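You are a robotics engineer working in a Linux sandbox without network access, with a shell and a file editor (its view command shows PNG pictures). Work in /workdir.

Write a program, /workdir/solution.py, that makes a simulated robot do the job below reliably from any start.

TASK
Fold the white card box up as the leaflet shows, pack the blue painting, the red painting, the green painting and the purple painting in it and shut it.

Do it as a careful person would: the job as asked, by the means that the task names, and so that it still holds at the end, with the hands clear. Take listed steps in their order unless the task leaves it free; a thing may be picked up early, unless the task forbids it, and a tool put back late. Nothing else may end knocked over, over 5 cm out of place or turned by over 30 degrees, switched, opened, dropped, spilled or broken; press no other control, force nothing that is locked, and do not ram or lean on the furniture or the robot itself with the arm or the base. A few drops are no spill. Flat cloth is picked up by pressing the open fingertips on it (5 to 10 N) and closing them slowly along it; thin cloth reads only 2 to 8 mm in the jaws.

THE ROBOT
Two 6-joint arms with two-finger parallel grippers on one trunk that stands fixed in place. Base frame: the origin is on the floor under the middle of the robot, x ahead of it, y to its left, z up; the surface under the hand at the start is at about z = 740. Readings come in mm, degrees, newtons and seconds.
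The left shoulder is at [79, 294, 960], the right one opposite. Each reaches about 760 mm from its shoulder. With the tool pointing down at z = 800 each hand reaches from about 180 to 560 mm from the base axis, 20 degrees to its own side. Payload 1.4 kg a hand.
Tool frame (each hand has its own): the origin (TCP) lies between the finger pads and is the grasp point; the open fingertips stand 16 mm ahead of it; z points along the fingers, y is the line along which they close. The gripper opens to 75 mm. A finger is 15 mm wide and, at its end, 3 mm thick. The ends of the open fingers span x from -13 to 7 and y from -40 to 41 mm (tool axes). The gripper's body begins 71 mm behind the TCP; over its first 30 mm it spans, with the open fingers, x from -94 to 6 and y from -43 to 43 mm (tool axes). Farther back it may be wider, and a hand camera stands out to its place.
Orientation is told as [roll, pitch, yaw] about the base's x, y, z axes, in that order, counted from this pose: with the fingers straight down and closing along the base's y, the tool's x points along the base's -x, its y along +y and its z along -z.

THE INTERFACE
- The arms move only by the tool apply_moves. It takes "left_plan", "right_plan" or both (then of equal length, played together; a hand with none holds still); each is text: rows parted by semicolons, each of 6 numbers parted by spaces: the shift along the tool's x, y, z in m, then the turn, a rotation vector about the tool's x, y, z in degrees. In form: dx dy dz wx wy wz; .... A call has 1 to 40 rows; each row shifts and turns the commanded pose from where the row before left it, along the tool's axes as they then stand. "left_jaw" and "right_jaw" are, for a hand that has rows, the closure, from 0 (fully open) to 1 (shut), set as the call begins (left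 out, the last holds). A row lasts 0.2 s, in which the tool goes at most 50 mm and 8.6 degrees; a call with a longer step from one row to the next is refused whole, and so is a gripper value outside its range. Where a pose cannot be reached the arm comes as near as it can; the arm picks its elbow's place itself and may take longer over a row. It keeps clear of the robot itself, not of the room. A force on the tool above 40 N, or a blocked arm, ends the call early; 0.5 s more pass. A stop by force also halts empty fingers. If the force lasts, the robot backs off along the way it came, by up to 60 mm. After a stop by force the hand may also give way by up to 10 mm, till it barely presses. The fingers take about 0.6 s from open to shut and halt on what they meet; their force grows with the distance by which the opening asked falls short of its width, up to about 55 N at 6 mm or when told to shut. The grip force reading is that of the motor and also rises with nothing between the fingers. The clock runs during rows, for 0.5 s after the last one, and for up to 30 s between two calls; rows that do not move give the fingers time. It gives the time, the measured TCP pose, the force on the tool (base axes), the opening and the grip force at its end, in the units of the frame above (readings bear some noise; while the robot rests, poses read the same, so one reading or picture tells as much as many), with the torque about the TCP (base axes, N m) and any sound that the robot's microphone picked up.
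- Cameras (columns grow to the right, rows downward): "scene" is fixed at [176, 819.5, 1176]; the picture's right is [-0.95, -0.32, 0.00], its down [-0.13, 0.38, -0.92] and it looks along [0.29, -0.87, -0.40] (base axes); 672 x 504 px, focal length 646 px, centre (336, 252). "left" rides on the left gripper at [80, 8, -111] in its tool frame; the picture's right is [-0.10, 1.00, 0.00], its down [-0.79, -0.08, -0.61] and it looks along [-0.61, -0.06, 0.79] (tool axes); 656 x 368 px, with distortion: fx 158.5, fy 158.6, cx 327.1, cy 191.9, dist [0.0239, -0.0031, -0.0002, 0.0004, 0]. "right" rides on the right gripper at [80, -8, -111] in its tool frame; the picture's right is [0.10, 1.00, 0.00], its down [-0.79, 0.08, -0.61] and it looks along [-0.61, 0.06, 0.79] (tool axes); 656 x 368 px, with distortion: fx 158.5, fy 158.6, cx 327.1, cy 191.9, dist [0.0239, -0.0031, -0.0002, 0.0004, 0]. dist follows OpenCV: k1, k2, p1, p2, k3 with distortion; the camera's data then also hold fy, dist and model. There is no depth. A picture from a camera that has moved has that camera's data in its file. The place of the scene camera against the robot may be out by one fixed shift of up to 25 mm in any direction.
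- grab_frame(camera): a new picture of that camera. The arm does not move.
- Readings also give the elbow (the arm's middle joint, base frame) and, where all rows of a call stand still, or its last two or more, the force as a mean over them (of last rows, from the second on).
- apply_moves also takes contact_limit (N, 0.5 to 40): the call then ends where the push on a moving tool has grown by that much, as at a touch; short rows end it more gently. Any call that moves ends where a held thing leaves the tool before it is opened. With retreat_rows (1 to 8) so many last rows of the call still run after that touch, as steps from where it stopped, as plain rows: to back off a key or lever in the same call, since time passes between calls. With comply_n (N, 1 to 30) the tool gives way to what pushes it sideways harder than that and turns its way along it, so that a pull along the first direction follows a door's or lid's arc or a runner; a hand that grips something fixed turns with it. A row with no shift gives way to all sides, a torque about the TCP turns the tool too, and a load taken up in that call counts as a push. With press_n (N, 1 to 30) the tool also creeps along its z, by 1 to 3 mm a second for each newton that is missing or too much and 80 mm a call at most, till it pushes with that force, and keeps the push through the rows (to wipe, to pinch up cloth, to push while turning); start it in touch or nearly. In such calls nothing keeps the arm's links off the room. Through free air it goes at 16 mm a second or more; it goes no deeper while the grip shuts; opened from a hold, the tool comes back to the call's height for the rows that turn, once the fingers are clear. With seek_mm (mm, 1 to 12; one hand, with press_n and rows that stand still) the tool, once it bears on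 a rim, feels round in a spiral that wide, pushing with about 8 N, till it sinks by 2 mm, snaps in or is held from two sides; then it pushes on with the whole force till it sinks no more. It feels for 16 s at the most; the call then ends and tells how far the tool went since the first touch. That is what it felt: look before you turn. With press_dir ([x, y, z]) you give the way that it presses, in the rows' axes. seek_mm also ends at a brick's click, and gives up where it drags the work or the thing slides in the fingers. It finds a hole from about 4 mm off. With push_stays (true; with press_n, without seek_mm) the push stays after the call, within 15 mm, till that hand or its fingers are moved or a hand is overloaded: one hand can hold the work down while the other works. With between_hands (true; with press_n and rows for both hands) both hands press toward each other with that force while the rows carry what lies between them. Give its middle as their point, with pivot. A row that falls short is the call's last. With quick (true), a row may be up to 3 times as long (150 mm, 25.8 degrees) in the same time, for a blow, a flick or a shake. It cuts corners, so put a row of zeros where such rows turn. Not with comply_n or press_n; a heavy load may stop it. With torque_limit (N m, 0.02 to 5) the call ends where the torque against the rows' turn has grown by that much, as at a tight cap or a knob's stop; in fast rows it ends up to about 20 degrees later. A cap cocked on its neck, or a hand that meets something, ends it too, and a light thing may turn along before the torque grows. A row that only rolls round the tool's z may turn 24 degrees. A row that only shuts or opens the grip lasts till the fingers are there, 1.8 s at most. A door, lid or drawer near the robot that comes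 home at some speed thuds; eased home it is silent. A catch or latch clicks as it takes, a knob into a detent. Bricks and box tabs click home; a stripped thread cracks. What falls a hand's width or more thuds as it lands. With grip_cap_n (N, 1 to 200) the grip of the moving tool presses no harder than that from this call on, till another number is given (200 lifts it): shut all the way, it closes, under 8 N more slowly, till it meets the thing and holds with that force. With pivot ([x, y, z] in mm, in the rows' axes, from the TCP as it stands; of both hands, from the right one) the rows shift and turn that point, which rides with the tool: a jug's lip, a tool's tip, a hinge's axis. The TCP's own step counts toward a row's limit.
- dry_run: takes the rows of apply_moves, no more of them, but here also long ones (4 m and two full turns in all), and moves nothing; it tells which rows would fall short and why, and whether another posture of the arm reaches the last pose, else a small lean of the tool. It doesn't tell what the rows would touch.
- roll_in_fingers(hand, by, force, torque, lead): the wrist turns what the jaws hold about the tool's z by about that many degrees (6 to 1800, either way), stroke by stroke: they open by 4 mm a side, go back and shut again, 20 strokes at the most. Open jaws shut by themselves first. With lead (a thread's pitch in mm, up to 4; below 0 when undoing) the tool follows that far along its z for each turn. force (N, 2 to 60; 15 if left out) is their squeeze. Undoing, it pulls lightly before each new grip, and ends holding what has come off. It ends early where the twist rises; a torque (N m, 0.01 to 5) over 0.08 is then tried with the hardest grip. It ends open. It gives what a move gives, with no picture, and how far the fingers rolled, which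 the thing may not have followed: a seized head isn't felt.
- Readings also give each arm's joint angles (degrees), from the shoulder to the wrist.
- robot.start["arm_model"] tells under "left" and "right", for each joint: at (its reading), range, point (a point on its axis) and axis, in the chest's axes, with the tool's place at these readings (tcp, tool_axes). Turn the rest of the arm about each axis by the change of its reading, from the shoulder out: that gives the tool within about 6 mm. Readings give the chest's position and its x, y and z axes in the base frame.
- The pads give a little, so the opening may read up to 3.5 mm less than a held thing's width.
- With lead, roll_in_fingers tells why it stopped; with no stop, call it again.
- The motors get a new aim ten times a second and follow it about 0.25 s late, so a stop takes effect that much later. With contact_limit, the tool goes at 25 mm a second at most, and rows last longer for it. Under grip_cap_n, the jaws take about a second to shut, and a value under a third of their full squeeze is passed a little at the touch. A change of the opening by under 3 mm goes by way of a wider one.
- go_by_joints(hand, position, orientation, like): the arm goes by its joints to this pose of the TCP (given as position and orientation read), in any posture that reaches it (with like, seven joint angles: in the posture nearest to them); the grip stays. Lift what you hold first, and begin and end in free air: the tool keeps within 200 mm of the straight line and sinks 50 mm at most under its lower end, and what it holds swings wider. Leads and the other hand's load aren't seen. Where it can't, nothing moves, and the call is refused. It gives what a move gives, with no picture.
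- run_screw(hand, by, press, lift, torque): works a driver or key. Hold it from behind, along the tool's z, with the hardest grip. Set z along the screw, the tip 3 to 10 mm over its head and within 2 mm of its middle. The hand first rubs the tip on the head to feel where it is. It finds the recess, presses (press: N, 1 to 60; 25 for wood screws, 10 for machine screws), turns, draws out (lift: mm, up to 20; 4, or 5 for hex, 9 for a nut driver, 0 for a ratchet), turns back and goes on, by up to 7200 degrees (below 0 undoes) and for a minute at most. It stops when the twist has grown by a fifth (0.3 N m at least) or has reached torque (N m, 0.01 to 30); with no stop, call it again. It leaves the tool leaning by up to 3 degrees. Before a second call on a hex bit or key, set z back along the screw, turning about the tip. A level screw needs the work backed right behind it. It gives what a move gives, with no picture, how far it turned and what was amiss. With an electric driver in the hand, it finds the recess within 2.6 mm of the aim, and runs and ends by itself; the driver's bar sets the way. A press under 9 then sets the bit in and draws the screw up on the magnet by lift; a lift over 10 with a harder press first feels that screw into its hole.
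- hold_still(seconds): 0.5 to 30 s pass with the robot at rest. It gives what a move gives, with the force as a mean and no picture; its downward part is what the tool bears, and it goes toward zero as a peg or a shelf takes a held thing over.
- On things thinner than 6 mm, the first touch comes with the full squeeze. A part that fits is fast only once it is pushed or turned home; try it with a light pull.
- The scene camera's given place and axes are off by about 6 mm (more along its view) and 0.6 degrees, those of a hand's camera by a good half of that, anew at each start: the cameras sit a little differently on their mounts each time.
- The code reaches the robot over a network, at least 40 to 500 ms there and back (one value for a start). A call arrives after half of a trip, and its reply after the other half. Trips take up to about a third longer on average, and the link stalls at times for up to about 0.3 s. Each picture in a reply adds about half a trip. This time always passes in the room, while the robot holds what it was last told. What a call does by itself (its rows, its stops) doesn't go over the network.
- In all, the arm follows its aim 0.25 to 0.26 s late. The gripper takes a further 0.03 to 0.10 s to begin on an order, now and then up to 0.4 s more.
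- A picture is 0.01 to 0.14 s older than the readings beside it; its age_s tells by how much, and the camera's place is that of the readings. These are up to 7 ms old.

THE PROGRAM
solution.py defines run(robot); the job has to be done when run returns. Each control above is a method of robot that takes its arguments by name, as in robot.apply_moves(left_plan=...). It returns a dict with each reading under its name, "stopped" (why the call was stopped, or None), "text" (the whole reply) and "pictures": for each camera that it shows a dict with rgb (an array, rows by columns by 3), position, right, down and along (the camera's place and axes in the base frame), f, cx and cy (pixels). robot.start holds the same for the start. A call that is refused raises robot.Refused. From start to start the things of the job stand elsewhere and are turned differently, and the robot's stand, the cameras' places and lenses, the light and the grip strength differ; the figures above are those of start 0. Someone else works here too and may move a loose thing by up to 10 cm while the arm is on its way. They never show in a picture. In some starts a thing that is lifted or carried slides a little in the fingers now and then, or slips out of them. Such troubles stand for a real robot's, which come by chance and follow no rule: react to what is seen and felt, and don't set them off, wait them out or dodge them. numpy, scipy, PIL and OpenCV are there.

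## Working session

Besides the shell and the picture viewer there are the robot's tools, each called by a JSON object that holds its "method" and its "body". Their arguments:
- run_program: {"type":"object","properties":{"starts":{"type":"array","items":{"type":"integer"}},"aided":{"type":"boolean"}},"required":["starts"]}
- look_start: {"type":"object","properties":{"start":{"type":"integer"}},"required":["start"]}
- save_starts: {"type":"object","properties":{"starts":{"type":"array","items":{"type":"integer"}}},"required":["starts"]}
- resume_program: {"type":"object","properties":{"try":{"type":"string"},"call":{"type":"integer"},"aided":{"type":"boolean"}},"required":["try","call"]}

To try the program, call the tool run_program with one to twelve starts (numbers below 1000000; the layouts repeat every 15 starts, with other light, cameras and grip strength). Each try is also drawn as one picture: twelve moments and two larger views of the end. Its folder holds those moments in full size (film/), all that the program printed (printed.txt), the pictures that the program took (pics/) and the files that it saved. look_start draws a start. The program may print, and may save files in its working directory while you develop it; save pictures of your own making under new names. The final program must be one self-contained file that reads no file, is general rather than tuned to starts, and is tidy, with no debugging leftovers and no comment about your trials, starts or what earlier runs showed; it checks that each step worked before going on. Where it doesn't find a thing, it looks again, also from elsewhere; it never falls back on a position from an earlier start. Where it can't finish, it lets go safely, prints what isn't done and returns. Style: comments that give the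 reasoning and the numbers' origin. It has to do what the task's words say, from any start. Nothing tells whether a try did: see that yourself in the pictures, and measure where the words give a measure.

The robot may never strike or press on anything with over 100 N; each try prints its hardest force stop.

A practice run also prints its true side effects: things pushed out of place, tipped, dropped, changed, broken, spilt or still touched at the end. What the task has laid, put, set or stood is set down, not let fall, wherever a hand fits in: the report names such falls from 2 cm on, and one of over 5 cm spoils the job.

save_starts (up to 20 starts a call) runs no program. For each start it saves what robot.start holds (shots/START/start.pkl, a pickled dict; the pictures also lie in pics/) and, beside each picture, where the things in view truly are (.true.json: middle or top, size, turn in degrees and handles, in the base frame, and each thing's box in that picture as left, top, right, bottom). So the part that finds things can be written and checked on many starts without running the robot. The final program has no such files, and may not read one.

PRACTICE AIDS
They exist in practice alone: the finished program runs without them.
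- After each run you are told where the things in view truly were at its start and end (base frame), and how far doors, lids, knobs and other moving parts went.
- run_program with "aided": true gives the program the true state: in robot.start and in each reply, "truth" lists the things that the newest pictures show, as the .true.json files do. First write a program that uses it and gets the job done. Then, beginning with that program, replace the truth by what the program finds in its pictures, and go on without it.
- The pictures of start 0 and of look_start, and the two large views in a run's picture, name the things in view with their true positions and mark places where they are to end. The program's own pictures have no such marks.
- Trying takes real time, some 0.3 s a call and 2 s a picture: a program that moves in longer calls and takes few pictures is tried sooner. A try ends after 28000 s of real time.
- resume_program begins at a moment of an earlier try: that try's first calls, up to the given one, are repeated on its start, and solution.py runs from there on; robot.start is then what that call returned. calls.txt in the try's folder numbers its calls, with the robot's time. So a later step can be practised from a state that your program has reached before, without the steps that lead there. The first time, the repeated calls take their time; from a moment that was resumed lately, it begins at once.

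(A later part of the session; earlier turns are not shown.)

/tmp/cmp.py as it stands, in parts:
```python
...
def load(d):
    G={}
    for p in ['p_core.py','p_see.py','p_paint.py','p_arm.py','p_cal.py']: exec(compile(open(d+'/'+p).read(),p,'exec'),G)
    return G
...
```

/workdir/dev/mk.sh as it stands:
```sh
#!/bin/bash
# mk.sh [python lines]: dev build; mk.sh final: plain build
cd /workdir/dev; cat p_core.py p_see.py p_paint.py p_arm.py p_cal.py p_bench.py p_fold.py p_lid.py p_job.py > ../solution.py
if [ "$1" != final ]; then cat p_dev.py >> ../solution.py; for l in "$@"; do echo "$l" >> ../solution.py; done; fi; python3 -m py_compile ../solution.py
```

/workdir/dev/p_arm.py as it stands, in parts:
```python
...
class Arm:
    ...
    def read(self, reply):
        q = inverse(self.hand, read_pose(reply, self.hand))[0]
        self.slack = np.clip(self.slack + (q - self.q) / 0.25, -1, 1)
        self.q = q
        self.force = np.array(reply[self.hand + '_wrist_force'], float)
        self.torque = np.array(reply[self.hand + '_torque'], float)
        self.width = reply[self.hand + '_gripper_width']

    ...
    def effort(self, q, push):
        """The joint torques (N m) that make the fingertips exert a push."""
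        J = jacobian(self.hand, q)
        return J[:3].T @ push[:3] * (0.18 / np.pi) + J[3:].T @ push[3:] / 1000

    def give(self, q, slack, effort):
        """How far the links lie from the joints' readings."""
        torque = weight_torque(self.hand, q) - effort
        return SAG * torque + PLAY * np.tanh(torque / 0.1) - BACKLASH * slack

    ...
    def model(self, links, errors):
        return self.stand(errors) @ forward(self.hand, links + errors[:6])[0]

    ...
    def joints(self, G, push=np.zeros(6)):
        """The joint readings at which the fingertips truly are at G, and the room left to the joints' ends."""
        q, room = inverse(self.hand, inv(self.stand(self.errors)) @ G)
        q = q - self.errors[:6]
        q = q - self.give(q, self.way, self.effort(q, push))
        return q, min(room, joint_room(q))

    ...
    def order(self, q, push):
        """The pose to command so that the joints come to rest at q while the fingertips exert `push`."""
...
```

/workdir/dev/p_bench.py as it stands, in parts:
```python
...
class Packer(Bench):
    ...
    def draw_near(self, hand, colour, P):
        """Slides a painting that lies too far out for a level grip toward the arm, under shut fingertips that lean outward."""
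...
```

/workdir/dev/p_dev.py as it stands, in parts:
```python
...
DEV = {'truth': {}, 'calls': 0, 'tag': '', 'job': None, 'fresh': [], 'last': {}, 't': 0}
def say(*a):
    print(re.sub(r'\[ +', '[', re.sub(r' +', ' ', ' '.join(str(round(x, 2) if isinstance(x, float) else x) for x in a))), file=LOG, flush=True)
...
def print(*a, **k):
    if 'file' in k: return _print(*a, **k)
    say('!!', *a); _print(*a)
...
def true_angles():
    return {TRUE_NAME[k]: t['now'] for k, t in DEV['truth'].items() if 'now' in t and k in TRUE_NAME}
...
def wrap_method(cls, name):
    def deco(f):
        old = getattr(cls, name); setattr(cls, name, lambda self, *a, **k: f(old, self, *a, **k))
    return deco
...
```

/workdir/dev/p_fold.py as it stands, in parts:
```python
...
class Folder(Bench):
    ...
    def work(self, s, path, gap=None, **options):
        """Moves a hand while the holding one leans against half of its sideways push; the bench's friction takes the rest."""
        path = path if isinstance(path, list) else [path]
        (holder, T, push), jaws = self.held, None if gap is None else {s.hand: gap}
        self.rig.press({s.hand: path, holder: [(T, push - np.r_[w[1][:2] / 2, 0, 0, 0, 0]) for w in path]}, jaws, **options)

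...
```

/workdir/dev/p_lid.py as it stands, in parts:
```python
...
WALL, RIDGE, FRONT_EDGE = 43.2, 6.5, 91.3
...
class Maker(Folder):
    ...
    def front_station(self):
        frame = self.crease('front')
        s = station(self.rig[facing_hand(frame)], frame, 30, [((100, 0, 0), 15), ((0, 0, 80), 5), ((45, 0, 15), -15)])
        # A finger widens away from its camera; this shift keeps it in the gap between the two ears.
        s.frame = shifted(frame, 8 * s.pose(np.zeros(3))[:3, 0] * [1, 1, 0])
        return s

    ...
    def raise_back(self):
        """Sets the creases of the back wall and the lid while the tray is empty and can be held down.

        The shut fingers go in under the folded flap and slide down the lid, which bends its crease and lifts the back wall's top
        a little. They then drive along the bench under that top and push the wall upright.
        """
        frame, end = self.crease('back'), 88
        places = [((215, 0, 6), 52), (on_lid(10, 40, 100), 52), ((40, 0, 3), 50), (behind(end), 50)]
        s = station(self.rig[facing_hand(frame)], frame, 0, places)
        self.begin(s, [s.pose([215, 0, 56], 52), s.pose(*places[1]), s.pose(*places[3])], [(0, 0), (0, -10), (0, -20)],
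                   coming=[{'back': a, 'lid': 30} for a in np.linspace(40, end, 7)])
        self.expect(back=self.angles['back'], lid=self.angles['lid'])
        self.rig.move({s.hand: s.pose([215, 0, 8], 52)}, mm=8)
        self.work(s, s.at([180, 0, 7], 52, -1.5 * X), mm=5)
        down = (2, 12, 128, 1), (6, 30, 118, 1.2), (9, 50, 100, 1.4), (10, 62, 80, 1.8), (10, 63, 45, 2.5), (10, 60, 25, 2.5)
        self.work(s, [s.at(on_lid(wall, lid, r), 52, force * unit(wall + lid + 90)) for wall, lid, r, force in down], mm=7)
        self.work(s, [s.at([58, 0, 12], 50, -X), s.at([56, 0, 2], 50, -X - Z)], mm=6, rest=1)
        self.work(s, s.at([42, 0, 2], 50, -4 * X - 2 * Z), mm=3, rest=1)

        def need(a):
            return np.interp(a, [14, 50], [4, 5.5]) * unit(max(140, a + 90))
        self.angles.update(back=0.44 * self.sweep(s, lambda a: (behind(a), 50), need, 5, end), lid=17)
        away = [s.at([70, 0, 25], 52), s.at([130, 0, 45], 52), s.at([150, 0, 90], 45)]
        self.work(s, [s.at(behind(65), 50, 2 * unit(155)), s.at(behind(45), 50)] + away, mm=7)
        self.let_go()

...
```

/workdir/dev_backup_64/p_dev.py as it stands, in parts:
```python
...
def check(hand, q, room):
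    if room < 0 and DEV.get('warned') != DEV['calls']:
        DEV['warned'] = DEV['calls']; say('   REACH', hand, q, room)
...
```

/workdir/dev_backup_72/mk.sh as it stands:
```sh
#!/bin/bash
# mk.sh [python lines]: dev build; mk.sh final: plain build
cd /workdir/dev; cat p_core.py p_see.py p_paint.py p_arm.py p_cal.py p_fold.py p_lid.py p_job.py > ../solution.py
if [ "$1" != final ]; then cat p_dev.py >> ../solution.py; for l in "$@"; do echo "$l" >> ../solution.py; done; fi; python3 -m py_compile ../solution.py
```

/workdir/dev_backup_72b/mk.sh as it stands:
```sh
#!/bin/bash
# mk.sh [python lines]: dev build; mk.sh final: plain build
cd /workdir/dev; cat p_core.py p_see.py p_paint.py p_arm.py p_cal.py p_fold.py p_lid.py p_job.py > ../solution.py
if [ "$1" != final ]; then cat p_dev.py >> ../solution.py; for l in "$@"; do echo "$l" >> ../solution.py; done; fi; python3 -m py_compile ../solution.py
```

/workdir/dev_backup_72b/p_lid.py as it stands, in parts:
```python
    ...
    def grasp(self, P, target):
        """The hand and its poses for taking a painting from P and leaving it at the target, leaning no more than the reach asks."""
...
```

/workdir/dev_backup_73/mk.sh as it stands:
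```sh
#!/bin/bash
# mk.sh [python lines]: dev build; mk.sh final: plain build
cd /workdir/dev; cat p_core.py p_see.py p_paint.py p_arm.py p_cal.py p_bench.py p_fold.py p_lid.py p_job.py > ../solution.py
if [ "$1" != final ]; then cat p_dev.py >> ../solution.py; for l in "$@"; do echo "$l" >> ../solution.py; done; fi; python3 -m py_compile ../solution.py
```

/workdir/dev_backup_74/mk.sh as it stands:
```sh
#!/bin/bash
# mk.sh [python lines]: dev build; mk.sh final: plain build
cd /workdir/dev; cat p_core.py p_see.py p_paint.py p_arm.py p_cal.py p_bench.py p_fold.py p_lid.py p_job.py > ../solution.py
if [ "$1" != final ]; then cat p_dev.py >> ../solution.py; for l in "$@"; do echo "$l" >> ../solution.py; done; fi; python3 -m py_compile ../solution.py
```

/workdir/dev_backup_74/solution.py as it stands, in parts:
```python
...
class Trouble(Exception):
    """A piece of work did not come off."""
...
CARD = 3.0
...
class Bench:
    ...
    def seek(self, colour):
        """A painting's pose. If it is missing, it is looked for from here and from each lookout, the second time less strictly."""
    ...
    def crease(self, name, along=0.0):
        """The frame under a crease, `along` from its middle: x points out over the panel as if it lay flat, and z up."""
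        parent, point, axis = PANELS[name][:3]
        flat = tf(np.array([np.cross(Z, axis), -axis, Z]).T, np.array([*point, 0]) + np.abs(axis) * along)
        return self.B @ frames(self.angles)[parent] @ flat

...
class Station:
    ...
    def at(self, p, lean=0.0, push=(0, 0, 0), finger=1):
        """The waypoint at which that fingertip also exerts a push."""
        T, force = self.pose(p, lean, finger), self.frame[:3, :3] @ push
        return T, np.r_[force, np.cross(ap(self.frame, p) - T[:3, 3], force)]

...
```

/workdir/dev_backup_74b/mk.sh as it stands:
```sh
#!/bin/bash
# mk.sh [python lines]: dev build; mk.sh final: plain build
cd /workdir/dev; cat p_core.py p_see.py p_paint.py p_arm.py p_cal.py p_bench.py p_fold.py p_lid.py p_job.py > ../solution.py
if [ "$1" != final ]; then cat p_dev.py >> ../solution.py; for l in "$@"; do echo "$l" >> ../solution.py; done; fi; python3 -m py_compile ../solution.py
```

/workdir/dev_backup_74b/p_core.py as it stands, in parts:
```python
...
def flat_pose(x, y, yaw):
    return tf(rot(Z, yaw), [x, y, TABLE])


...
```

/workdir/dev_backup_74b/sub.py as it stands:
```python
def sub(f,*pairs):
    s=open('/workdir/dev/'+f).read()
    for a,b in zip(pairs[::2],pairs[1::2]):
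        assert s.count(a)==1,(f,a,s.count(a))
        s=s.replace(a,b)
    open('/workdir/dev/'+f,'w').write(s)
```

```bash
cd /workdir/dev && grep -n "== " ../runs/075_start48/log.txt | tail -5; ls ../runs/075_start48/st | sort -n | tail -3; cat > /tmp/h48.py <<'E'
def run(robot):
    robot = Spy(robot)
    job = Job.__new__(Job); DEV['job'] = job
    d = pickle.load(open('/workdir/runs/075_start48/st/%d.pkl' % STATE, 'rb'))
    job.__dict__.update(d['job'])
    rig = job.rig = Rig.__new__(Rig); rig.robot = robot; rig.heard = ''; rig.arms = {}
    for h in HANDS: rig.arms[h] = Arm.__new__(Arm); rig.arms[h].__dict__.update(d['arms'][h]); rig.arms[h].read(robot.start)
    job.B = flat_pose(377, -43.7, 5)
    s = job.front_station(); s.gap = 15
    T, push = s.at([1.5, 0, 22], 0, -8 * Z - 2 * X)
    s.arm.told = s.arm.order(s.arm.joints(T, push)[0], push)
    L = rig['left']; hp = job.held[2]; Tl = L.model(L.q + L.give(L.q, L.slack, L.effort(L.q, hp)), L.errors); job.held = ('left', Tl, hp)
    L.told = L.order(L.joints(Tl, hp - np.r_[push[:2] / 2, 0, 0, 0, 0])[0], hp - np.r_[push[:2] / 2, 0, 0, 0, 0])
    s.gap = 29
    job.work(s, [s.at([1.5, 0, z], 0, -press * Z - X) for z, press in ((20, 7), (5, 5))], s.gap, mm=4, rest=1, **OPT)
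    _print(DEV['last']['right_gripper_width'], DEV['last']['right_finger_force'], DEV['last']['time_s'], true_angles())
E

```

```text
272:== #282 t518 cpu32 heave:front
289:== #299 t549 cpu34 carry:385,-50,5
298:== #309 t569 cpu35 crease_roll
314:== #325 t604 cpu38 roll_front
346:== DONE lock_front #356
299.pkl
309.pkl
325.pkl
```

```bash
cd /workdir/dev && ./mk.sh "STATE=325" "OPT={}" && cat /tmp/h48.py >> ../solution.py
```

```text
(no output)
```

{"method": "resume_program", "body": {"try": "074_start48", "call": 365, "aided": true}}

```text
start 48: the program ran to its end; ended at 701 s after 1 calls; force stops 0; side effects: art box is still touched; art box front is still touched; art box inner is still touched; picture: runs/082_start48/film.png
truly, at the start (base frame, mm): white card box middle [447.0, 105.0, 741.0], turned -101.0 degrees; blue painting middle [394.0, 340.0, 748.0], turned -95.0 degrees; white card box inside top [449.0, 105.0, 743.0], turned -101.0 degrees; red painting middle [424.0, -153.0, 748.0], turned 87.0 degrees; green painting middle [486.0, 383.0, 748.0], turned 168.0 degrees; purple painting middle [565.0, -125.0, 748.0], turned -82.0 degrees; white card box right front ear middle [334.0, 12.0, 741.0], turned to -0.0 degrees (shut 90.0, open 0.0); gold roller middle [376.0, 679.0, 761.0], turned 37.0 degrees; white card box right side middle [426.0, -6.0, 741.0], turned to 0.0 degrees (shut 90.0, open 0.0); white card box inner wall middle [309.0, 131.0, 741.0], turned to 0.0 degrees (shut 90.0, open 0.0); white card box wall top middle [333.0, 127.0, 741.0], turned to -0.0 degrees (shut 90.0, open 0.0); white card box front wall middle [358.0, 122.0, 741.0], turned to -0.0 degrees (shut 90.0, open 0.0); silver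 roller middle [441.0, 690.0, 761.0], turned 8.0 degrees; roller rest middle [446.0, 690.0, 746.0], turned -90.0 degrees; white card box right back ear middle [514.0, -23.0, 741.0], turned to 0.0 degrees (shut 90.0, open 0.0); hand wheel middle [514.0, 690.0, 769.0], turned 180.0 degrees
truly, at the end (base frame, mm): white card box middle [377.0, -43.0, 741.0], turned 5.0 degrees; blue painting middle [335.0, 344.0, 748.0], turned 180.0 degrees; white card box inside top [377.0, -41.0, 743.0], turned 5.0 degrees; red painting middle [336.0, -344.0, 748.0], turned 0.0 degrees; green painting middle [486.0, 383.0, 748.0], turned 168.0 degrees; purple painting middle [444.0, -346.0, 748.0], turned 0.0 degrees; white card box inner wall middle [382.0, -95.0, 767.0], turned to 61.2 degrees (shut 90.0, open 0.0); white card box front wall middle [383.0, -113.0, 763.0], turned to 87.7 degrees (shut 90.0, open 0.0); white card box wall top middle [383.0, -110.0, 785.0], turned to 87.1 degrees (shut 90.0, open 0.0); white card box back wall middle [370.0, 47.0, 741.0], turned to 0.2 degrees (shut 90.0, open 0.0); white card box left front ear middle [318.0, -114.0, 764.0], turned to 89.4 degrees (shut 90.0, open 0.0); white card box left back ear middle [305.0, 17.0, 763.0], turned to 89.4 degrees (shut 90.0, open 0.0); white card box right back ear middle [439.0, 28.0, 763.0], turned to 89.1 degrees (shut 90.0, open 0.0); white card box right front ear middle [447.0, -104.0, 763.0], turned to 89.4 degrees (shut 90.0, open 0.0); white card box left side middle [286.0, -50.0, 763.0], turned to 88.8 degrees (shut 90.0, open 0.0); white card box right side middle [469.0, -36.0, 763.0], turned to 89.9 degrees (shut 90.0, open 0.0)
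truly, parts that move: white card box right front ear turns from 90 (shut) to 0 (open) degrees: -0 at the start, -0 to 99.7 on the way, 89.4 at the end; white card box right side turns from 90 (shut) to 0 (open) degrees: 0 at the start, 0 to 91.7 on the way, 89.9 at the end; white card box inner wall turns from 90 (shut) to 0 (open) degrees: 0 at the start, 0 to 69.9 on the way, 61.2 at the end; white card box wall top turns from 90 (shut) to 0 (open) degrees: -0 at the start, -0 to 99 on the way, 87.1 at the end; white card box front wall turns from 90 (shut) to 0 (open) degrees: -0 at the start, -0 to 91 on the way, 87.7 at the end; white card box right back ear turns from 90 (shut) to 0 (open) degrees: 0 at the start, 0 to 89.1 on the way, 89.1 at the end; white card box back wall turns from 90 (shut) to 0 (open) degrees: 0.3 at the start, 0 to 0.3 on the way, 0.2 at the end; white card box left front ear turns from 90 (shut) to 0 (open) degrees: 101.3 at the start, 89.4 to 101.3 on the way, 89.4 at the end
30.8 15.1 700.6 {'top': 87.1, 'inner': 61.2, 'front': 87.7, 'back': 0.2, 'earL': 89.4, 'heelL': 89.4, 'heelR': 89.1, 'earR': 89.4, 'sideL': 88.8, 'sideR': 89.9, 'lid': -0.0, 'wingL': 1.1}
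```

```bash
cd /workdir/runs; cat 082_start48/log.txt
```

```text
#1 r[2 -55 3] e[10 1 -2] F[1 -2 7] w31 top=87 inner=61 front=88 earL=89 heelL=89 heelR=89 earR=89 sideL=89 sideR=90 wingL=1 box(377 -43 741 y5 t0) blue(335 344 748 y180 t0) purple(444 -346 748 y0 t0)
```

```bash
cd /workdir/dev && python3 - <<'E'
s=open('/tmp/h48.py').read()
s=s[:s.index("    s.gap = 29")]
s+='''    def rep(tag):
        T = true_angles(); say('RES', tag, DEV['last']['right_gripper_width'], DEV['last']['right_finger_force'], 'top', T['top'], 'inner', T['inner'], 'front', T['front'])
    def again():
        s.gap = 29
        job.work(s, [s.at([1.5, 0, 15], 0, -X), s.at([1.5, 0, 30], 0, -3 * Z - 2.5 * X)], 30, mm=5, rest=1, grip_cap_n=200)
        s.gap = 15
        job.work(s, s.at([1.5, 0, 22], 0, -8 * Z - 2 * X), 0, mm=4, rest=3); rep('  pinched')
    for k in range(12):
        v = 'BAO'[k % 3]
        s.gap = 29
        if v == 'O': job.work(s, [s.at([1.5, 0, z], 0, -press * Z - X) for z, press in ((20, 7), (5, 5))], s.gap, mm=4, rest=1)
        if v == 'A': job.work(s, [s.at([1.5, 0, z], 0, -press * Z - X) for z, press in ((20, 7), (5, 5))], s.gap, mm=4, rest=1, grip_cap_n=12)
        if v == 'B':
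            job.work(s, s.at([1.5, 0, 27], 0, -4 * Z - 2 * X), mm=4)
            job.work(s, s.at([1.5, 0, 25], 0, -3 * Z - X), s.gap, mm=4, rest=2); rep('  opened')
            job.work(s, s.at([1.5, 0, 5], 0, -5 * Z - X), mm=4, rest=1)
        rep(v)
        if DEV['last']['right_gripper_width'] > 33: break
        again()
'''
open('/tmp/h48b.py','w').write(s)
E
./mk.sh "STATE=325" "OPT={}" && cat /tmp/h48b.py >> ../solution.py
```

```text
(no output)
```

{"method": "resume_program", "body": {"try": "074_start48", "call": 365, "aided": true}}

```text
start 48: the program ran to its end; ended at 779 s after 44 calls; force stops 0; side effects: art box is still touched; art box front is still touched; art box inner is still touched; picture: runs/083_start48/film.png
truly, at the start (base frame, mm): white card box middle [447.0, 105.0, 741.0], turned -101.0 degrees; blue painting middle [394.0, 340.0, 748.0], turned -95.0 degrees; white card box inside top [449.0, 105.0, 743.0], turned -101.0 degrees; red painting middle [424.0, -153.0, 748.0], turned 87.0 degrees; green painting middle [486.0, 383.0, 748.0], turned 168.0 degrees; purple painting middle [565.0, -125.0, 748.0], turned -82.0 degrees; white card box right front ear middle [334.0, 12.0, 741.0], turned to -0.0 degrees (shut 90.0, open 0.0); gold roller middle [376.0, 679.0, 761.0], turned 37.0 degrees; white card box right side middle [426.0, -6.0, 741.0], turned to 0.0 degrees (shut 90.0, open 0.0); white card box inner wall middle [309.0, 131.0, 741.0], turned to 0.0 degrees (shut 90.0, open 0.0); white card box wall top middle [333.0, 127.0, 741.0], turned to -0.0 degrees (shut 90.0, open 0.0); white card box front wall middle [358.0, 122.0, 741.0], turned to -0.0 degrees (shut 90.0, open 0.0);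 silver roller middle [441.0, 690.0, 761.0], turned 8.0 degrees; roller rest middle [446.0, 690.0, 746.0], turned -90.0 degrees; white card box right back ear middle [514.0, -23.0, 741.0], turned to 0.0 degrees (shut 90.0, open 0.0); hand wheel middle [514.0, 690.0, 769.0], turned 180.0 degrees
truly, at the end (base frame, mm): white card box middle [378.0, -43.0, 741.0], turned 5.0 degrees; blue painting middle [335.0, 344.0, 748.0], turned 180.0 degrees; white card box inside top [378.0, -41.0, 743.0], turned 5.0 degrees; red painting middle [336.0, -344.0, 748.0], turned 0.0 degrees; green painting middle [486.0, 383.0, 748.0], turned 168.0 degrees; purple painting middle [444.0, -346.0, 748.0], turned 0.0 degrees; white card box inner wall middle [383.0, -105.0, 765.0], turned to 101.5 degrees (shut 90.0, open 0.0); white card box front wall middle [384.0, -112.0, 763.0], turned to 89.6 degrees (shut 90.0, open 0.0); white card box wall top middle [383.0, -108.0, 785.0], turned to 79.1 degrees (shut 90.0, open 0.0); white card box back wall middle [371.0, 48.0, 742.0], turned to 0.5 degrees (shut 90.0, open 0.0); white card box left front ear middle [319.0, -113.0, 764.0], turned to 89.5 degrees (shut 90.0, open 0.0); white card box left back ear middle [305.0, 18.0, 763.0], turned to 89.2 degrees (shut 90.0, open 0.0); white card box right back ear middle [440.0, 29.0, 763.0], turned to 88.9 degrees (shut 90.0, open 0.0); white card box right front ear middle [448.0, -103.0, 764.0], turned to 89.5 degrees (shut 90.0, open 0.0); white card box left side middle [286.0, -50.0, 763.0], turned to 88.6 degrees (shut 90.0, open 0.0); white card box right side middle [470.0, -35.0, 763.0], turned to 88.7 degrees (shut 90.0, open 0.0)
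truly, parts that move: white card box right front ear turns from 90 (shut) to 0 (open) degrees: -0 at the start, -0 to 99.7 on the way, 89.5 at the end; white card box right side turns from 90 (shut) to 0 (open) degrees: 0 at the start, 0 to 91.7 on the way, 88.7 at the end; white card box inner wall turns from 90 (shut) to 0 (open) degrees: 0 at the start, 0 to 109.6 on the way, 101.5 at the end; white card box wall top turns from 90 (shut) to 0 (open) degrees: -0 at the start, -0 to 99 on the way, 79.1 at the end; white card box front wall turns from 90 (shut) to 0 (open) degrees: -0 at the start, -0 to 91 on the way, 89.6 at the end; white card box right back ear turns from 90 (shut) to 0 (open) degrees: 0 at the start, 0 to 89.1 on the way, 88.9 at the end; white card box back wall turns from 90 (shut) to 0 (open) degrees: 0.3 at the start, 0 to 2.6 on the way, 0.5 at the end; white card box left front ear turns from 90 (shut) to 0 (open) degrees: 101.3 at the start, 89.4 to 101.3 on the way, 89.5 at the end
```

```bash
cd /workdir/runs; cut -c1-150 083_start48/log.txt
```

```text
#1 r[2 -62 28] e[10 -6 2] F[1 -6 6] w15 top=89 inner=71 front=90 earL=90 heelL=89 heelR=89 earR=90 sideL=89 sideR=90 wingL=1 box(377 -43 741 y5 t0) bl
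#2 r[4 -58 27] e[12 -3 2] F[1 -1 3] w29 top=85 inner=52 front=87
RES opened 28.9 1.5 top 84.7 inner 52.0 front 87.3
#3 r[3 -57 3] e[11 -1 -3] F[0 -1 8] w29 top=91 inner=61
RES B 28.9 1.1 top 90.7 inner 61.2 front 88.1
#4 r[1 -56 9] e[8 2 -20] F[1 -2 -5] w31 top=88 back=3 box(378 -43 744 y5 t2)
#5 r[2 -64 4] e[10 -3 -19] F[1 0 5] w8 top=71 inner=110 front=90 back=0 sideL=88 box(378 -43 741 y5 t0)
RES pinched 8.4 57.0 top 70.6 inner 109.6 front 89.9
#6 r[0 -66 3] e[7 -8 -2] F[-1 -3 9] w29 inner=108
RES A 29.3 0.0 top 69.9 inner 108.1 front 89.7
#7 r[-5 -56 14] e[4 0 -16] F[-1 -2 -2] w29 
#8 r[-5 -65 14] e[4 -3 -8] F[3 0 11] w8 sideR=88
RES pinched 8.4 57.0 top 71.4 inner 108.8 front 89.9
#9 r[-4 -63 4] e[3 -6 -1] F[1 -1 10] w29 top=75 inner=103
RES O 29.3 0.0 top 75.4 inner 103.3 front 89.5
#10 r[-5 -56 14] e[3 0 -15] F[0 -1 -2] w29 
#11 r[-4 -65 15] e[4 -4 -7] F[2 0 11] w9 inner=104
RES pinched 8.6 57.3 top 76.2 inner 104.3 front 89.9
#12 r[-5 -65 14] e[2 -7 -12] F[-3 -4 -1] w9 
#13 r[-4 -61 16] e[4 -5 -9] F[0 -1 0] w29 top=76 inner=102
RES opened 29.4 0.0 top 76.4 inner 102.4 front 89.5
#14 r[-3 -59 3] e[5 -3 -2] F[0 -1 7] w29 
RES B 29.4 0.0 top 76.6 inner 102.2 front 89.5
#15 r[-5 -56 15] e[3 0 -15] F[-1 -2 -2] w30 
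#16 r[-5 -65 16] e[4 -4 -7] F[1 0 11] w9 inner=103
RES pinched 8.6 56.9 top 77.1 inner 103.4 front 89.8
#17 r[-6 -64 4] e[1 -7 -1] F[1 -2 10] w29 inner=102
RES A 29.3 0.0 top 77.3 inner 101.5 front 89.5
#18 r[-5 -56 14] e[3 0 -15] F[1 -1 -2] w30 top=77
#19 r[-5 -65 15] e[4 -4 -8] F[1 0 11] w9 inner=102
RES pinched 8.6 57.2 top 78.0 inner 102.5 front 89.7
#20 r[-3 -63 4] e[4 -6 -1] F[2 -2 10] w29 inner=101
RES O 29.3 0.1 top 77.9 inner 101.0 front 89.5
#21 r[-4 -56 14] e[4 0 -16] F[2 -1 -2] w30 
#22 r[-4 -65 14] e[5 -4 -8] F[1 -1 10] w9 top=79
RES pinched 8.6 56.6 top 78.8 inner 101.7 front 89.7
#23 r[-5 -65 14] e[3 -7 -13] F[1 -4 -2] w9 inner=102
#24 r[-5 -60 14] e[4 -5 -11] F[0 -1 0] w29 inner=100
RES opened 29.4 0.1 top 78.4 inner 100.5 front 89.4
#25 r[-3 -57 3] e[5 -2 -2] F[0 -1 8] w29 
RES B 29.4 0.0 top 78.4 inner 100.5 front 89.4
#26 r[-5 -56 14] e[3 0 -16] F[1 -1 -2] w30 
#27 r[-5 -65 15] e[4 -4 -8] F[2 1 11] w9 inner=102
RES pinched 8.6 57.0 top 78.3 inner 102.2 front 89.8
#28 r[-3 -61 4] e[4 -3 -1] F[2 -1 9] w29 inner=101
RES A 29.3 0.0 top 78.0 inner 100.8 front 89.4
#29 r[-4 -56 15] e[4 1 -14] F[1 -2 -2] w30 
#30 r[-4 -65 16] e[4 -3 -7] F[2 0 10] w9 inner=102
RES pinched 8.6 56.9 top 78.5 inner 102.0 front 89.6
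#31 r[-3 -62 4] e[5 -5 -1] F[-1 -3 10] w28 inner=101
RES O 28.3 0.0 top 78.3 inner 100.6 front 89.4
#32 r[-4 -56 14] e[4 1 -15] F[0 -1 -1] w30 
#33 r[-4 -65 15] e[5 -3 -7] F[3 0 11] w9 inner=102
RES pinched 8.6 56.6 top 78.0 inner 102.5 front 89.6
#34 r[-5 -65 15] e[3 -7 -11] F[1 -3 -3] w9 
#35 r[-3 -58 17] e[5 -2 -8] F[-1 0 0] w29 inner=101
RES opened 29.4 0.1 top 78.0 inner 100.9 front 89.5
#36 r[-3 -58 3] e[5 -2 -2] F[0 -1 8] w29 
RES B 29.4 0.1 top 78.0 inner 100.8 front 89.5
#37 r[-4 -56 15] e[4 1 -15] F[0 -1 -2] w30 
#38 r[-4 -64 15] e[4 -3 -7] F[4 0 11] w9 inner=102
RES pinched 8.6 57.1 top 78.5 inner 102.0 front 89.6
#39 r[-4 -62 3] e[3 -5 -2] F[1 -2 8] w28 inner=101
RES A 28.3 0.0 top 78.3 inner 100.6 front 89.4
#40 r[-4 -56 14] e[4 1 -15] F[0 -1 -1] w30 
#41 r[-5 -64 15] e[4 -3 -7] F[3 1 10] w9 inner=102
RES pinched 8.6 57.2 top 78.4 inner 102.1 front 89.6
#42 r[-6 -64 4] e[1 -6 -1] F[-1 -3 8] w28 inner=101
RES O 28.3 0.0 top 78.2 inner 100.6 front 89.4
#43 r[-4 -56 13] e[4 1 -16] F[0 -2 -1] w30 
#44 r[-4 -64 13] e[5 -3 -10] F[2 0 10] w9 inner=102
RES pinched 8.6 56.8 top 79.1 inner 101.5 front 89.6
```

```bash
cd /workdir/runs; for s in 54 57 59 63 64; do echo "--- $s"; awk '/== .*raise_back/{p=1} /== DONE crease_back/{p=0} p' 075_start$s/log.txt | grep -v "pic\|LOOK" | sed -n '8,16p' | cut -c1-170; done; sed -n '555,575p' 074_start54/calls.txt | tr '\n' ';'; cat 074_start54/printed.txt | head -5
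```

```text
--- 54
#538 raise_back l[0 121 32] e[0 1 1] F[-1 5 0] w0 back=12 lid=54 box(427 -178 741 y17 t0)
#539 raise_back l[4 123 2] e[4 0 0] F[0 4 3] w0 back=8 lid=50
#540 raise_back l[5 107 3] e[5 -3 1] F[-1 3 2] w0 back=9 lid=56
#541 raise_back l[5 107 5] e[5 0 -2] F[0 5 -2] w0 back=15 lid=50
#542 raise_back l[5 102 17] e[5 -3 3] F[1 4 -4] w0 back=32 lid=33
#543 raise_back l[6 94 28] e[6 -4 0] F[0 3 -4] w0 back=50 lid=28
#544 raise_back l[4 80 39] e[4 -5 2] F[0 4 -2] w0 back=75
#545 raise_back l[3 69 44] e[3 -4 3] F[0 4 -1] w0 back=89
#546 raise_back l[0 216 90] e[1 -1 1] F[2 -1 -2] w0 back=40 flap=49
--- 57
#575 raise_back l[-2 122 35] e[-1 2 3] F[-1 5 2] w0 back=13 lid=58
#576 raise_back l[1 125 1] e[1 3 -1] F[-1 3 2] w0 back=7 lid=50
#577 raise_back l[2 109 1] e[2 0 -1] F[0 5 1] w0 back=9 lid=56
#578 raise_back l[2 109 9] e[3 2 2] F[1 6 -3] w0 back=19 lid=46
#579 raise_back l[3 104 20] e[3 0 5] F[0 4 -4] w0 back=35 lid=30
#580 raise_back l[3 96 28] e[3 0 0] F[0 2 -5] w0 back=50 lid=29
#581 raise_back l[3 81 44] e[3 -5 8] F[1 2 -2] w0 back=76
#582 raise_back l[2 69 47] e[2 -3 6] F[-1 4 2] w0 back=88
#583 raise_back l[0 216 95] e[1 0 5] F[0 0 -2] w0 back=40 flap=49
--- 59
#554 raise_back l[2 121 34] e[2 0 2] F[-1 4 0] w0 back=11 lid=55 box(425 -175 741 y18 t0)
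#555 raise_back l[3 126 -1] e[3 2 -3] F[-1 3 2] w0 back=8 lid=48
#556 raise_back l[5 106 3] e[4 -4 1] F[0 4 2] w0 back=10 lid=55
#557 raise_back l[4 106 7] e[4 -1 0] F[1 5 -3] w0 back=18 lid=47
#558 raise_back l[5 102 17] e[4 -2 0] F[0 4 -4] w0 back=32 lid=33
#559 raise_back l[4 90 32] e[4 -7 4] F[0 3 -4] w0 back=56 lid=27
#560 raise_back l[3 77 39] e[3 -2 -1] F[-1 4 -2] w0 back=75
#561 raise_back l[3 71 40] e[3 -2 0] F[-1 5 -1] w0 back=83
#562 raise_back l[2 216 89] e[4 0 0] F[-1 -1 0] w0 back=37 flap=49
--- 63
#541 raise_back l[-3 205 81] e[0 0 0] F[0 -1 1] w0 lid=27 flap=53 box(421 -190 744 y18 t2)
 TEXT #541 ['stopped in row 18 (right hand): the force on the tool passed its limit at 40 N (the readings are from after the stop); the commanded pose is now the measured
!! Trying again, as stopped in row 18 (right hand): the force on the tool passed its limit at 40 N (the readings are from after the stop); the commanded pose is now the m
== #541 t1019 cpu70 recover
#542 recover l[-2 204 79] e[2 0 -2] F[0 1 0] w14 r[-1 -24 7] e[0 0 -1] F[1 -1 1] w14 lid=29 box(420 -192 743 y18 t1)
#543 recover l[-2 204 88] e[1 0 -5] F[0 1 -1] w14 r[-2 -24 14] e[0 0 -5] F[1 -1 0] w14 lid=22 box(421 -197 751 y18 t8)
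#544 recover l[-1 223 108] e[2 -2 -2] F[1 -1 -1] w14 heelR=88 box(423 -203 742 y18 t0)
#545 recover r[-2 -56 77] e[0 1 -4] F[0 1 -1] w14 lid=14
#549 PAINT red 0.41 [350 -342 740] 2 err [14. 3.] 2
--- 64
#523 raise_back l[-3 124 34] e[4 1 2] F[0 4 2] w0 back=19 lid=45
#524 raise_back l[2 126 1] e[10 -1 -1] F[-1 1 1] w0 back=15 lid=41
#525 raise_back l[4 107 5] e[11 -5 3] F[1 3 1] w0 back=18 lid=48
#526 raise_back l[5 105 11] e[12 -5 3] F[0 6 -3] w0 back=27 lid=38
#527 raise_back l[5 100 20] e[12 -3 -3] F[2 1 -6] w0 back=40 lid=25
#528 raise_back l[2 87 41] e[9 -8 9] F[2 3 -2] w0 back=70 lid=23
#529 raise_back l[0 69 49] e[7 -7 8] F[0 4 2] w0 back=89 lid=25
#530 raise_back l[-6 218 91] e[3 -1 1] F[1 0 0] w0 lid=22 flap=53
#531 raise_back r[-1 -20 25] e[0 -1 -1] F[0 0 -1] w0 
555 1064.1 s apply_moves;556 1064.3 s grab_frame;557 1064.7 s grab_frame;558 1071.7 s apply_moves;559 1071.9 s grab_frame;560 1072.3 s grab_frame;561 1075.6 s apply_moves;562 1078.2 s apply_moves;563 1080.3 s apply_moves;564 1082.7 s apply_moves;565 1090.1 s apply_moves;566 1092.3 s apply_moves;567 1093.8 s apply_moves;568 1095.0 s apply_moves;569 1096.3 s apply_moves;570 1098.6 s apply_moves;571 1101.0 s apply_moves;572 1101.2 s grab_frame;573 1101.5 s grab_frame;574 1110.0 s apply_moves;575 1110.9 s go_by_joints;Trying again, as the card slipped off the fingertip.
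Trying again, as stopped in row 5 (left hand): the force on the tool passed its limit at 40 N (the readings are from after the stop); the commanded pose is now the measured one.
Trying again, as stopped in row 4 (left hand): the force on the tool passed its limit at 40 N (the readings are from after the stop); the commanded pose is now the measured one.
Trying again, as stopped in row 15 (left hand): the force on the tool passed its limit at 40 N (the readings are from after the stop); the commanded pose is now the measured one.
Trying again, as stopped in row 16 (left hand): the force on the tool passed its limit at 40 N (the readings are from after the stop); the commanded pose is now the measured one.
```

```bash
cd /workdir/runs; python3 - <<'E'
import glob,re
for d in sorted(glob.glob('07[235]_start*')):
    try: L=open(d+'/log.txt').read().split('\n')
    except: continue
    rows=[l for l in L if re.match(r'#\d+ raise_back',l)]
    rows=[l for l in rows if ' r[' in l or ' l[' in l]
    for i,l in enumerate(rows):
        m=re.search(r'[rl]\[ ?(-?\d+) (-?\d+) (-?\d+)\]',l)
        if m and 118<int(m.group(2))<132 and int(m.group(3))<8:
            f=lambda l: re.sub(r'(box|blue|red|green|purple)\(.*?\)|wing.=\S+|heel.=\S+|flap=\S+|w\d ','',l.split('raise_back')[1])[:62]
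            print(d[2:], f(l),'|',f(rows[i+1])); break
E
```

```text
2_start15  l[1 126 1] e[2 1 -1] F[-1 3 2] back=8 lid=50 |  l[4 109 1] e[5 -3 -1] F[-1 6 3] back=9 lid=56
2_start17  l[2 127 0] e[4 3 -2] F[-2 4 2] back=8 lid=48 |  l[5 106 3] e[7 -3 1] F[-1 4 1] back=9 lid=56
2_start19  l[-4 130 -1] e[-3 6 -3] F[0 4 2] back=8 lid=48 |  l[-3 110 2] e[-2 -1 0] F[-1 3 1] back=10 lid=56
2_start21  l[-4 128 0] e[3 2 -2] F[-1 5 4] back=24 lid=28 |  l[1 107 3] e[8 -4 1] F[0 4 1] back=29 lid=32
2_start22  l[3 123 3] e[4 0 1] F[-1 3 2] back=7 lid=52 |  l[4 110 2] e[4 0 0] F[-2 7 2] back=9 lid=57
2_start24  l[4 124 2] e[4 1 1] F[-1 5 4] sideR=89 back=7 lid=51 |  l[8 109 3] e[8 -1 1] F[0 6 3] back=9 lid=56
2_start25  l[-2 129 1] e[-1 5 -1] F[-1 3 3] back=8 lid=49 |  l[1 110 2] e[2 -1 0] F[0 3 1] back=9 lid=56
2_start26  l[2 122 5] e[3 -2 3] F[0 2 2] back=7 lid=52 |  l[3 109 2] e[4 -1 0] F[-1 7 2] back=9 lid=57
2_start28  l[2 128 1] e[2 3 -1] F[-1 4 2] back=8 lid=49 |  l[5 111 2] e[5 -1 0] F[-1 5 0] back=9 lid=56
2_start29  l[0 128 1] e[1 3 -1] F[0 3 1] back=7 lid=49 |  l[4 111 2] e[4 0 0] F[-2 6 1] back=9 lid=55
3_start30  l[-4 128 0] e[5 1 -3] F[0 3 2] back=7 lid=51 |  l[0 111 1] e[9 -3 -2] F[0 4 2] back=9 lid=58
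3_start31  l[1 126 0] e[1 3 -2] F[-1 3 4] back=7 lid=50 |  l[4 107 0] e[3 -3 -2] F[-1 3 0] back=9 lid=57
3_start32  l[0 127 1] e[1 3 -1] F[-1 5 4] back=8 lid=49 |  l[2 108 3] e[3 -2 1] F[-1 4 1] back=10 lid=55
3_start33  l[-2 127 1] e[4 1 -2] F[-1 2 0] back=37 lid=8 |  l[2 106 5] e[8 -6 2] F[0 2 1] back=44 lid=10
3_start35  l[2 123 3] e[3 1 1] F[-1 5 3] lid=49 back=7 |  l[4 103 4] e[5 -5 2] F[-1 4 1] lid=56 back=9
3_start36  l[4 124 1] e[5 1 -1] F[-1 3 3] back=7 lid=48 |  l[6 104 5] e[6 -6 3] F[0 3 1]  back=9 lid=55
3_start37  l[3 126 0] e[4 2 -2] F[0 2 1] back=7 lid=50 |  l[5 110 1] e[6 -1 -1] F[0 5 1] back=9 lid=56
3_start38  l[0 128 1] e[2 3 -1] F[-2 3 3] back=8 lid=49 |  l[3 109 2] e[4 -2 0] F[-1 4 1] back=10 lid=56
3_start39  l[-7 130 2] e[-1 3 0] F[0 4 4] back=32 lid=18 |  l[-3 110 2] e[3 -2 0] F[-1 2 1] back=38 lid=19
3_start41  l[0 128 1] e[1 3 -1] F[0 4 4] back=8 lid=47 |  l[3 106 4] e[4 -5 2] F[-1 3 1] back=10 lid=56
3_start43  l[1 128 0] e[1 4 -2] F[-1 4 3] back=7 lid=49 |  l[5 109 0] e[4 -2 -2] F[0 4 0] back=9 lid=56
3_start44  l[1 127 1] e[2 1 -1] F[0 2 1] back=7 lid=51 |  l[2 112 1] e[3 0 -1] F[-2 6 1] back=9 lid=56
5_start50  l[2 126 1] e[1 4 -1] F[0 3 3] lid=49 back=7 |  l[4 107 2] e[3 -2 0] F[0 3 1] lid=57 back=9
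5_start53  l[1 126 2] e[3 2 0] F[0 3 2] back=8 lid=50 |  l[3 108 2] e[4 -3 0] F[-1 4 1] back=9 lid=57
5_start54  l[4 123 2] e[4 0 0] F[0 4 3] back=8 lid=50 |  l[5 107 3] e[5 -3 1] F[-1 3 2] back=9 lid=56
5_start57  l[1 125 1] e[1 3 -1] F[-1 3 2] back=7 lid=50 |  l[2 109 1] e[2 0 -1] F[0 5 1] back=9 lid=56
5_start58  l[2 127 0] e[3 3 -2] F[0 5 3] back=7 lid=49 |  l[4 111 2] e[5 0 0] F[0 5 2] back=9 lid=56
5_start59  l[3 126 -1] e[3 2 -3] F[-1 3 2] back=8 lid=48 |  l[5 106 3] e[4 -4 1] F[0 4 2] back=10 lid=55
5_start60  l[0 128 1] e[2 1 -1] F[0 2 2] back=7 lid=50 |  l[2 109 1] e[4 -3 -1] F[0 4 0] back=9 lid=57
5_start61  l[-1 127 0] e[0 3 -2] F[-1 2 1] back=8 lid=49 |  l[3 111 1] e[2 1 -1] F[1 4 1] back=9 lid=55
5_start62  l[1 128 2] e[2 3 0] F[-1 4 3] back=8 lid=49 |  l[3 111 3] e[3 0 1] F[0 4 1] back=10 lid=55
5_start63  l[-1 128 1] e[1 1 -1] F[-1 4 2] back=8 lid=49 |  l[-1 111 2] e[1 -2 1] F[0 3 2] back=9 lid=56
5_start64  l[2 126 1] e[10 -1 -1] F[-1 1 1] back=15 lid=41 |  l[4 107 5] e[11 -5 3] F[1 3 1] back=18 lid=48
```

```bash
cd /workdir/dev
PYTHONPATH=. python3 - <<'E'
from sub import sub
sub('p_lid.py','''        s.gap = 29
        self.work(s, [s.at([1.5, 0, z], 0, -press * Z - X) for z, press in ((20, 7), (5, 5))], s.gap, mm=4, rest=1)
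        s.gap = RIDGE + CARD
        self.work(s, s.at([1.5, 0, 6], 0, -X), 0, mm=4, rest=3)
''','''        s.gap = 29
        self.work(s, [s.at([1.5, 0, z], 0, -press * Z - X) for z, press in ((20, 7), (5, 5))], s.gap, mm=4, rest=1, grip_cap_n=25)
        # An inner wall that has sprung up stands on the pad as a strut, and over 30 N on that would unfold the top crease.
        if s.arm.width > s.gap + 4.5:
            raise Trouble('the inner wall has sprung up')
        s.gap = RIDGE + CARD
        self.work(s, s.at([1.5, 0, 6], 0, -X), 0, mm=4, rest=3, grip_cap_n=200)
''',
'''        self.work(s, [s.at([58, 0, 12], 50, -X), s.at([56, 0, 2], 50, -X - Z)], mm=6, rest=1)
        self.work(s, s.at([42, 0, 2], 50, -4 * X - 2 * Z), mm=3, rest=1)
''','''        # A fingertip that is pushed ahead along the bench can dig in, so each further go is a little higher.
        low = min(2 * self.tries['back'], 6)
        self.work(s, [s.at([58, 0, 12], 50, -X), s.at([56, 0, low], 50, -X - Z)], mm=6, rest=1)
        self.work(s, s.at([42, 0, low], 50, -4 * X - 2 * Z), mm=3, rest=1)
''')
E
cat > /tmp/hook.py <<'E'
@wrap_method(Job, 'shift_painting')
def _(old, job, colour, target):
    P = job.seek(colour)
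    if P[0, 3] > 500 and colour not in DEV.setdefault('drawn', []):
        DEV['drawn'].append(colour); del job.paintings[colour]
        return job.draw_near(job.grasp(P, target)[0], colour, P)
    return old(job, colour, target)
E
./mk.sh "DEV['until']='make_room'" && cat /tmp/hook.py >> ../solution.py; python3 - <<'E'
import glob,json
for d in sorted(glob.glob('/workdir/runs/07[35]_start*')):
    l=[x for x in open(d+'/log.txt') if 'blue(' in x][0]
    import re
    print(d[-7:], [(m[0][0],int(m[1]),int(m[2])) for m in re.findall(r'(blue|red|green|purple)\((\d+) (-?\d+)',l) if int(m[1])>520])
E
```

```text
start30 []
start31 []
start32 [('r', 556, -216)]
start33 [('p', 565, -125)]
start35 [('g', 559, 318)]
start36 [('p', 558, -308)]
start37 [('g', 634, 142)]
start38 [('b', 616, 289)]
start39 [('p', 579, -347)]
start41 [('g', 660, 245), ('p', 558, -181)]
start43 [('g', 638, 208), ('p', 588, -276)]
start44 []
start48 [('p', 565, -125)]
start50 [('g', 559, 318)]
start53 [('b', 616, 289)]
start54 [('p', 579, -347)]
start57 [('g', 569, 176)]
start58 [('g', 638, 208), ('p', 588, -276)]
start59 []
start60 []
start61 []
start62 [('r', 556, -216)]
start63 [('p', 565, -125)]
start64 [('b', 628, 266)]
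```

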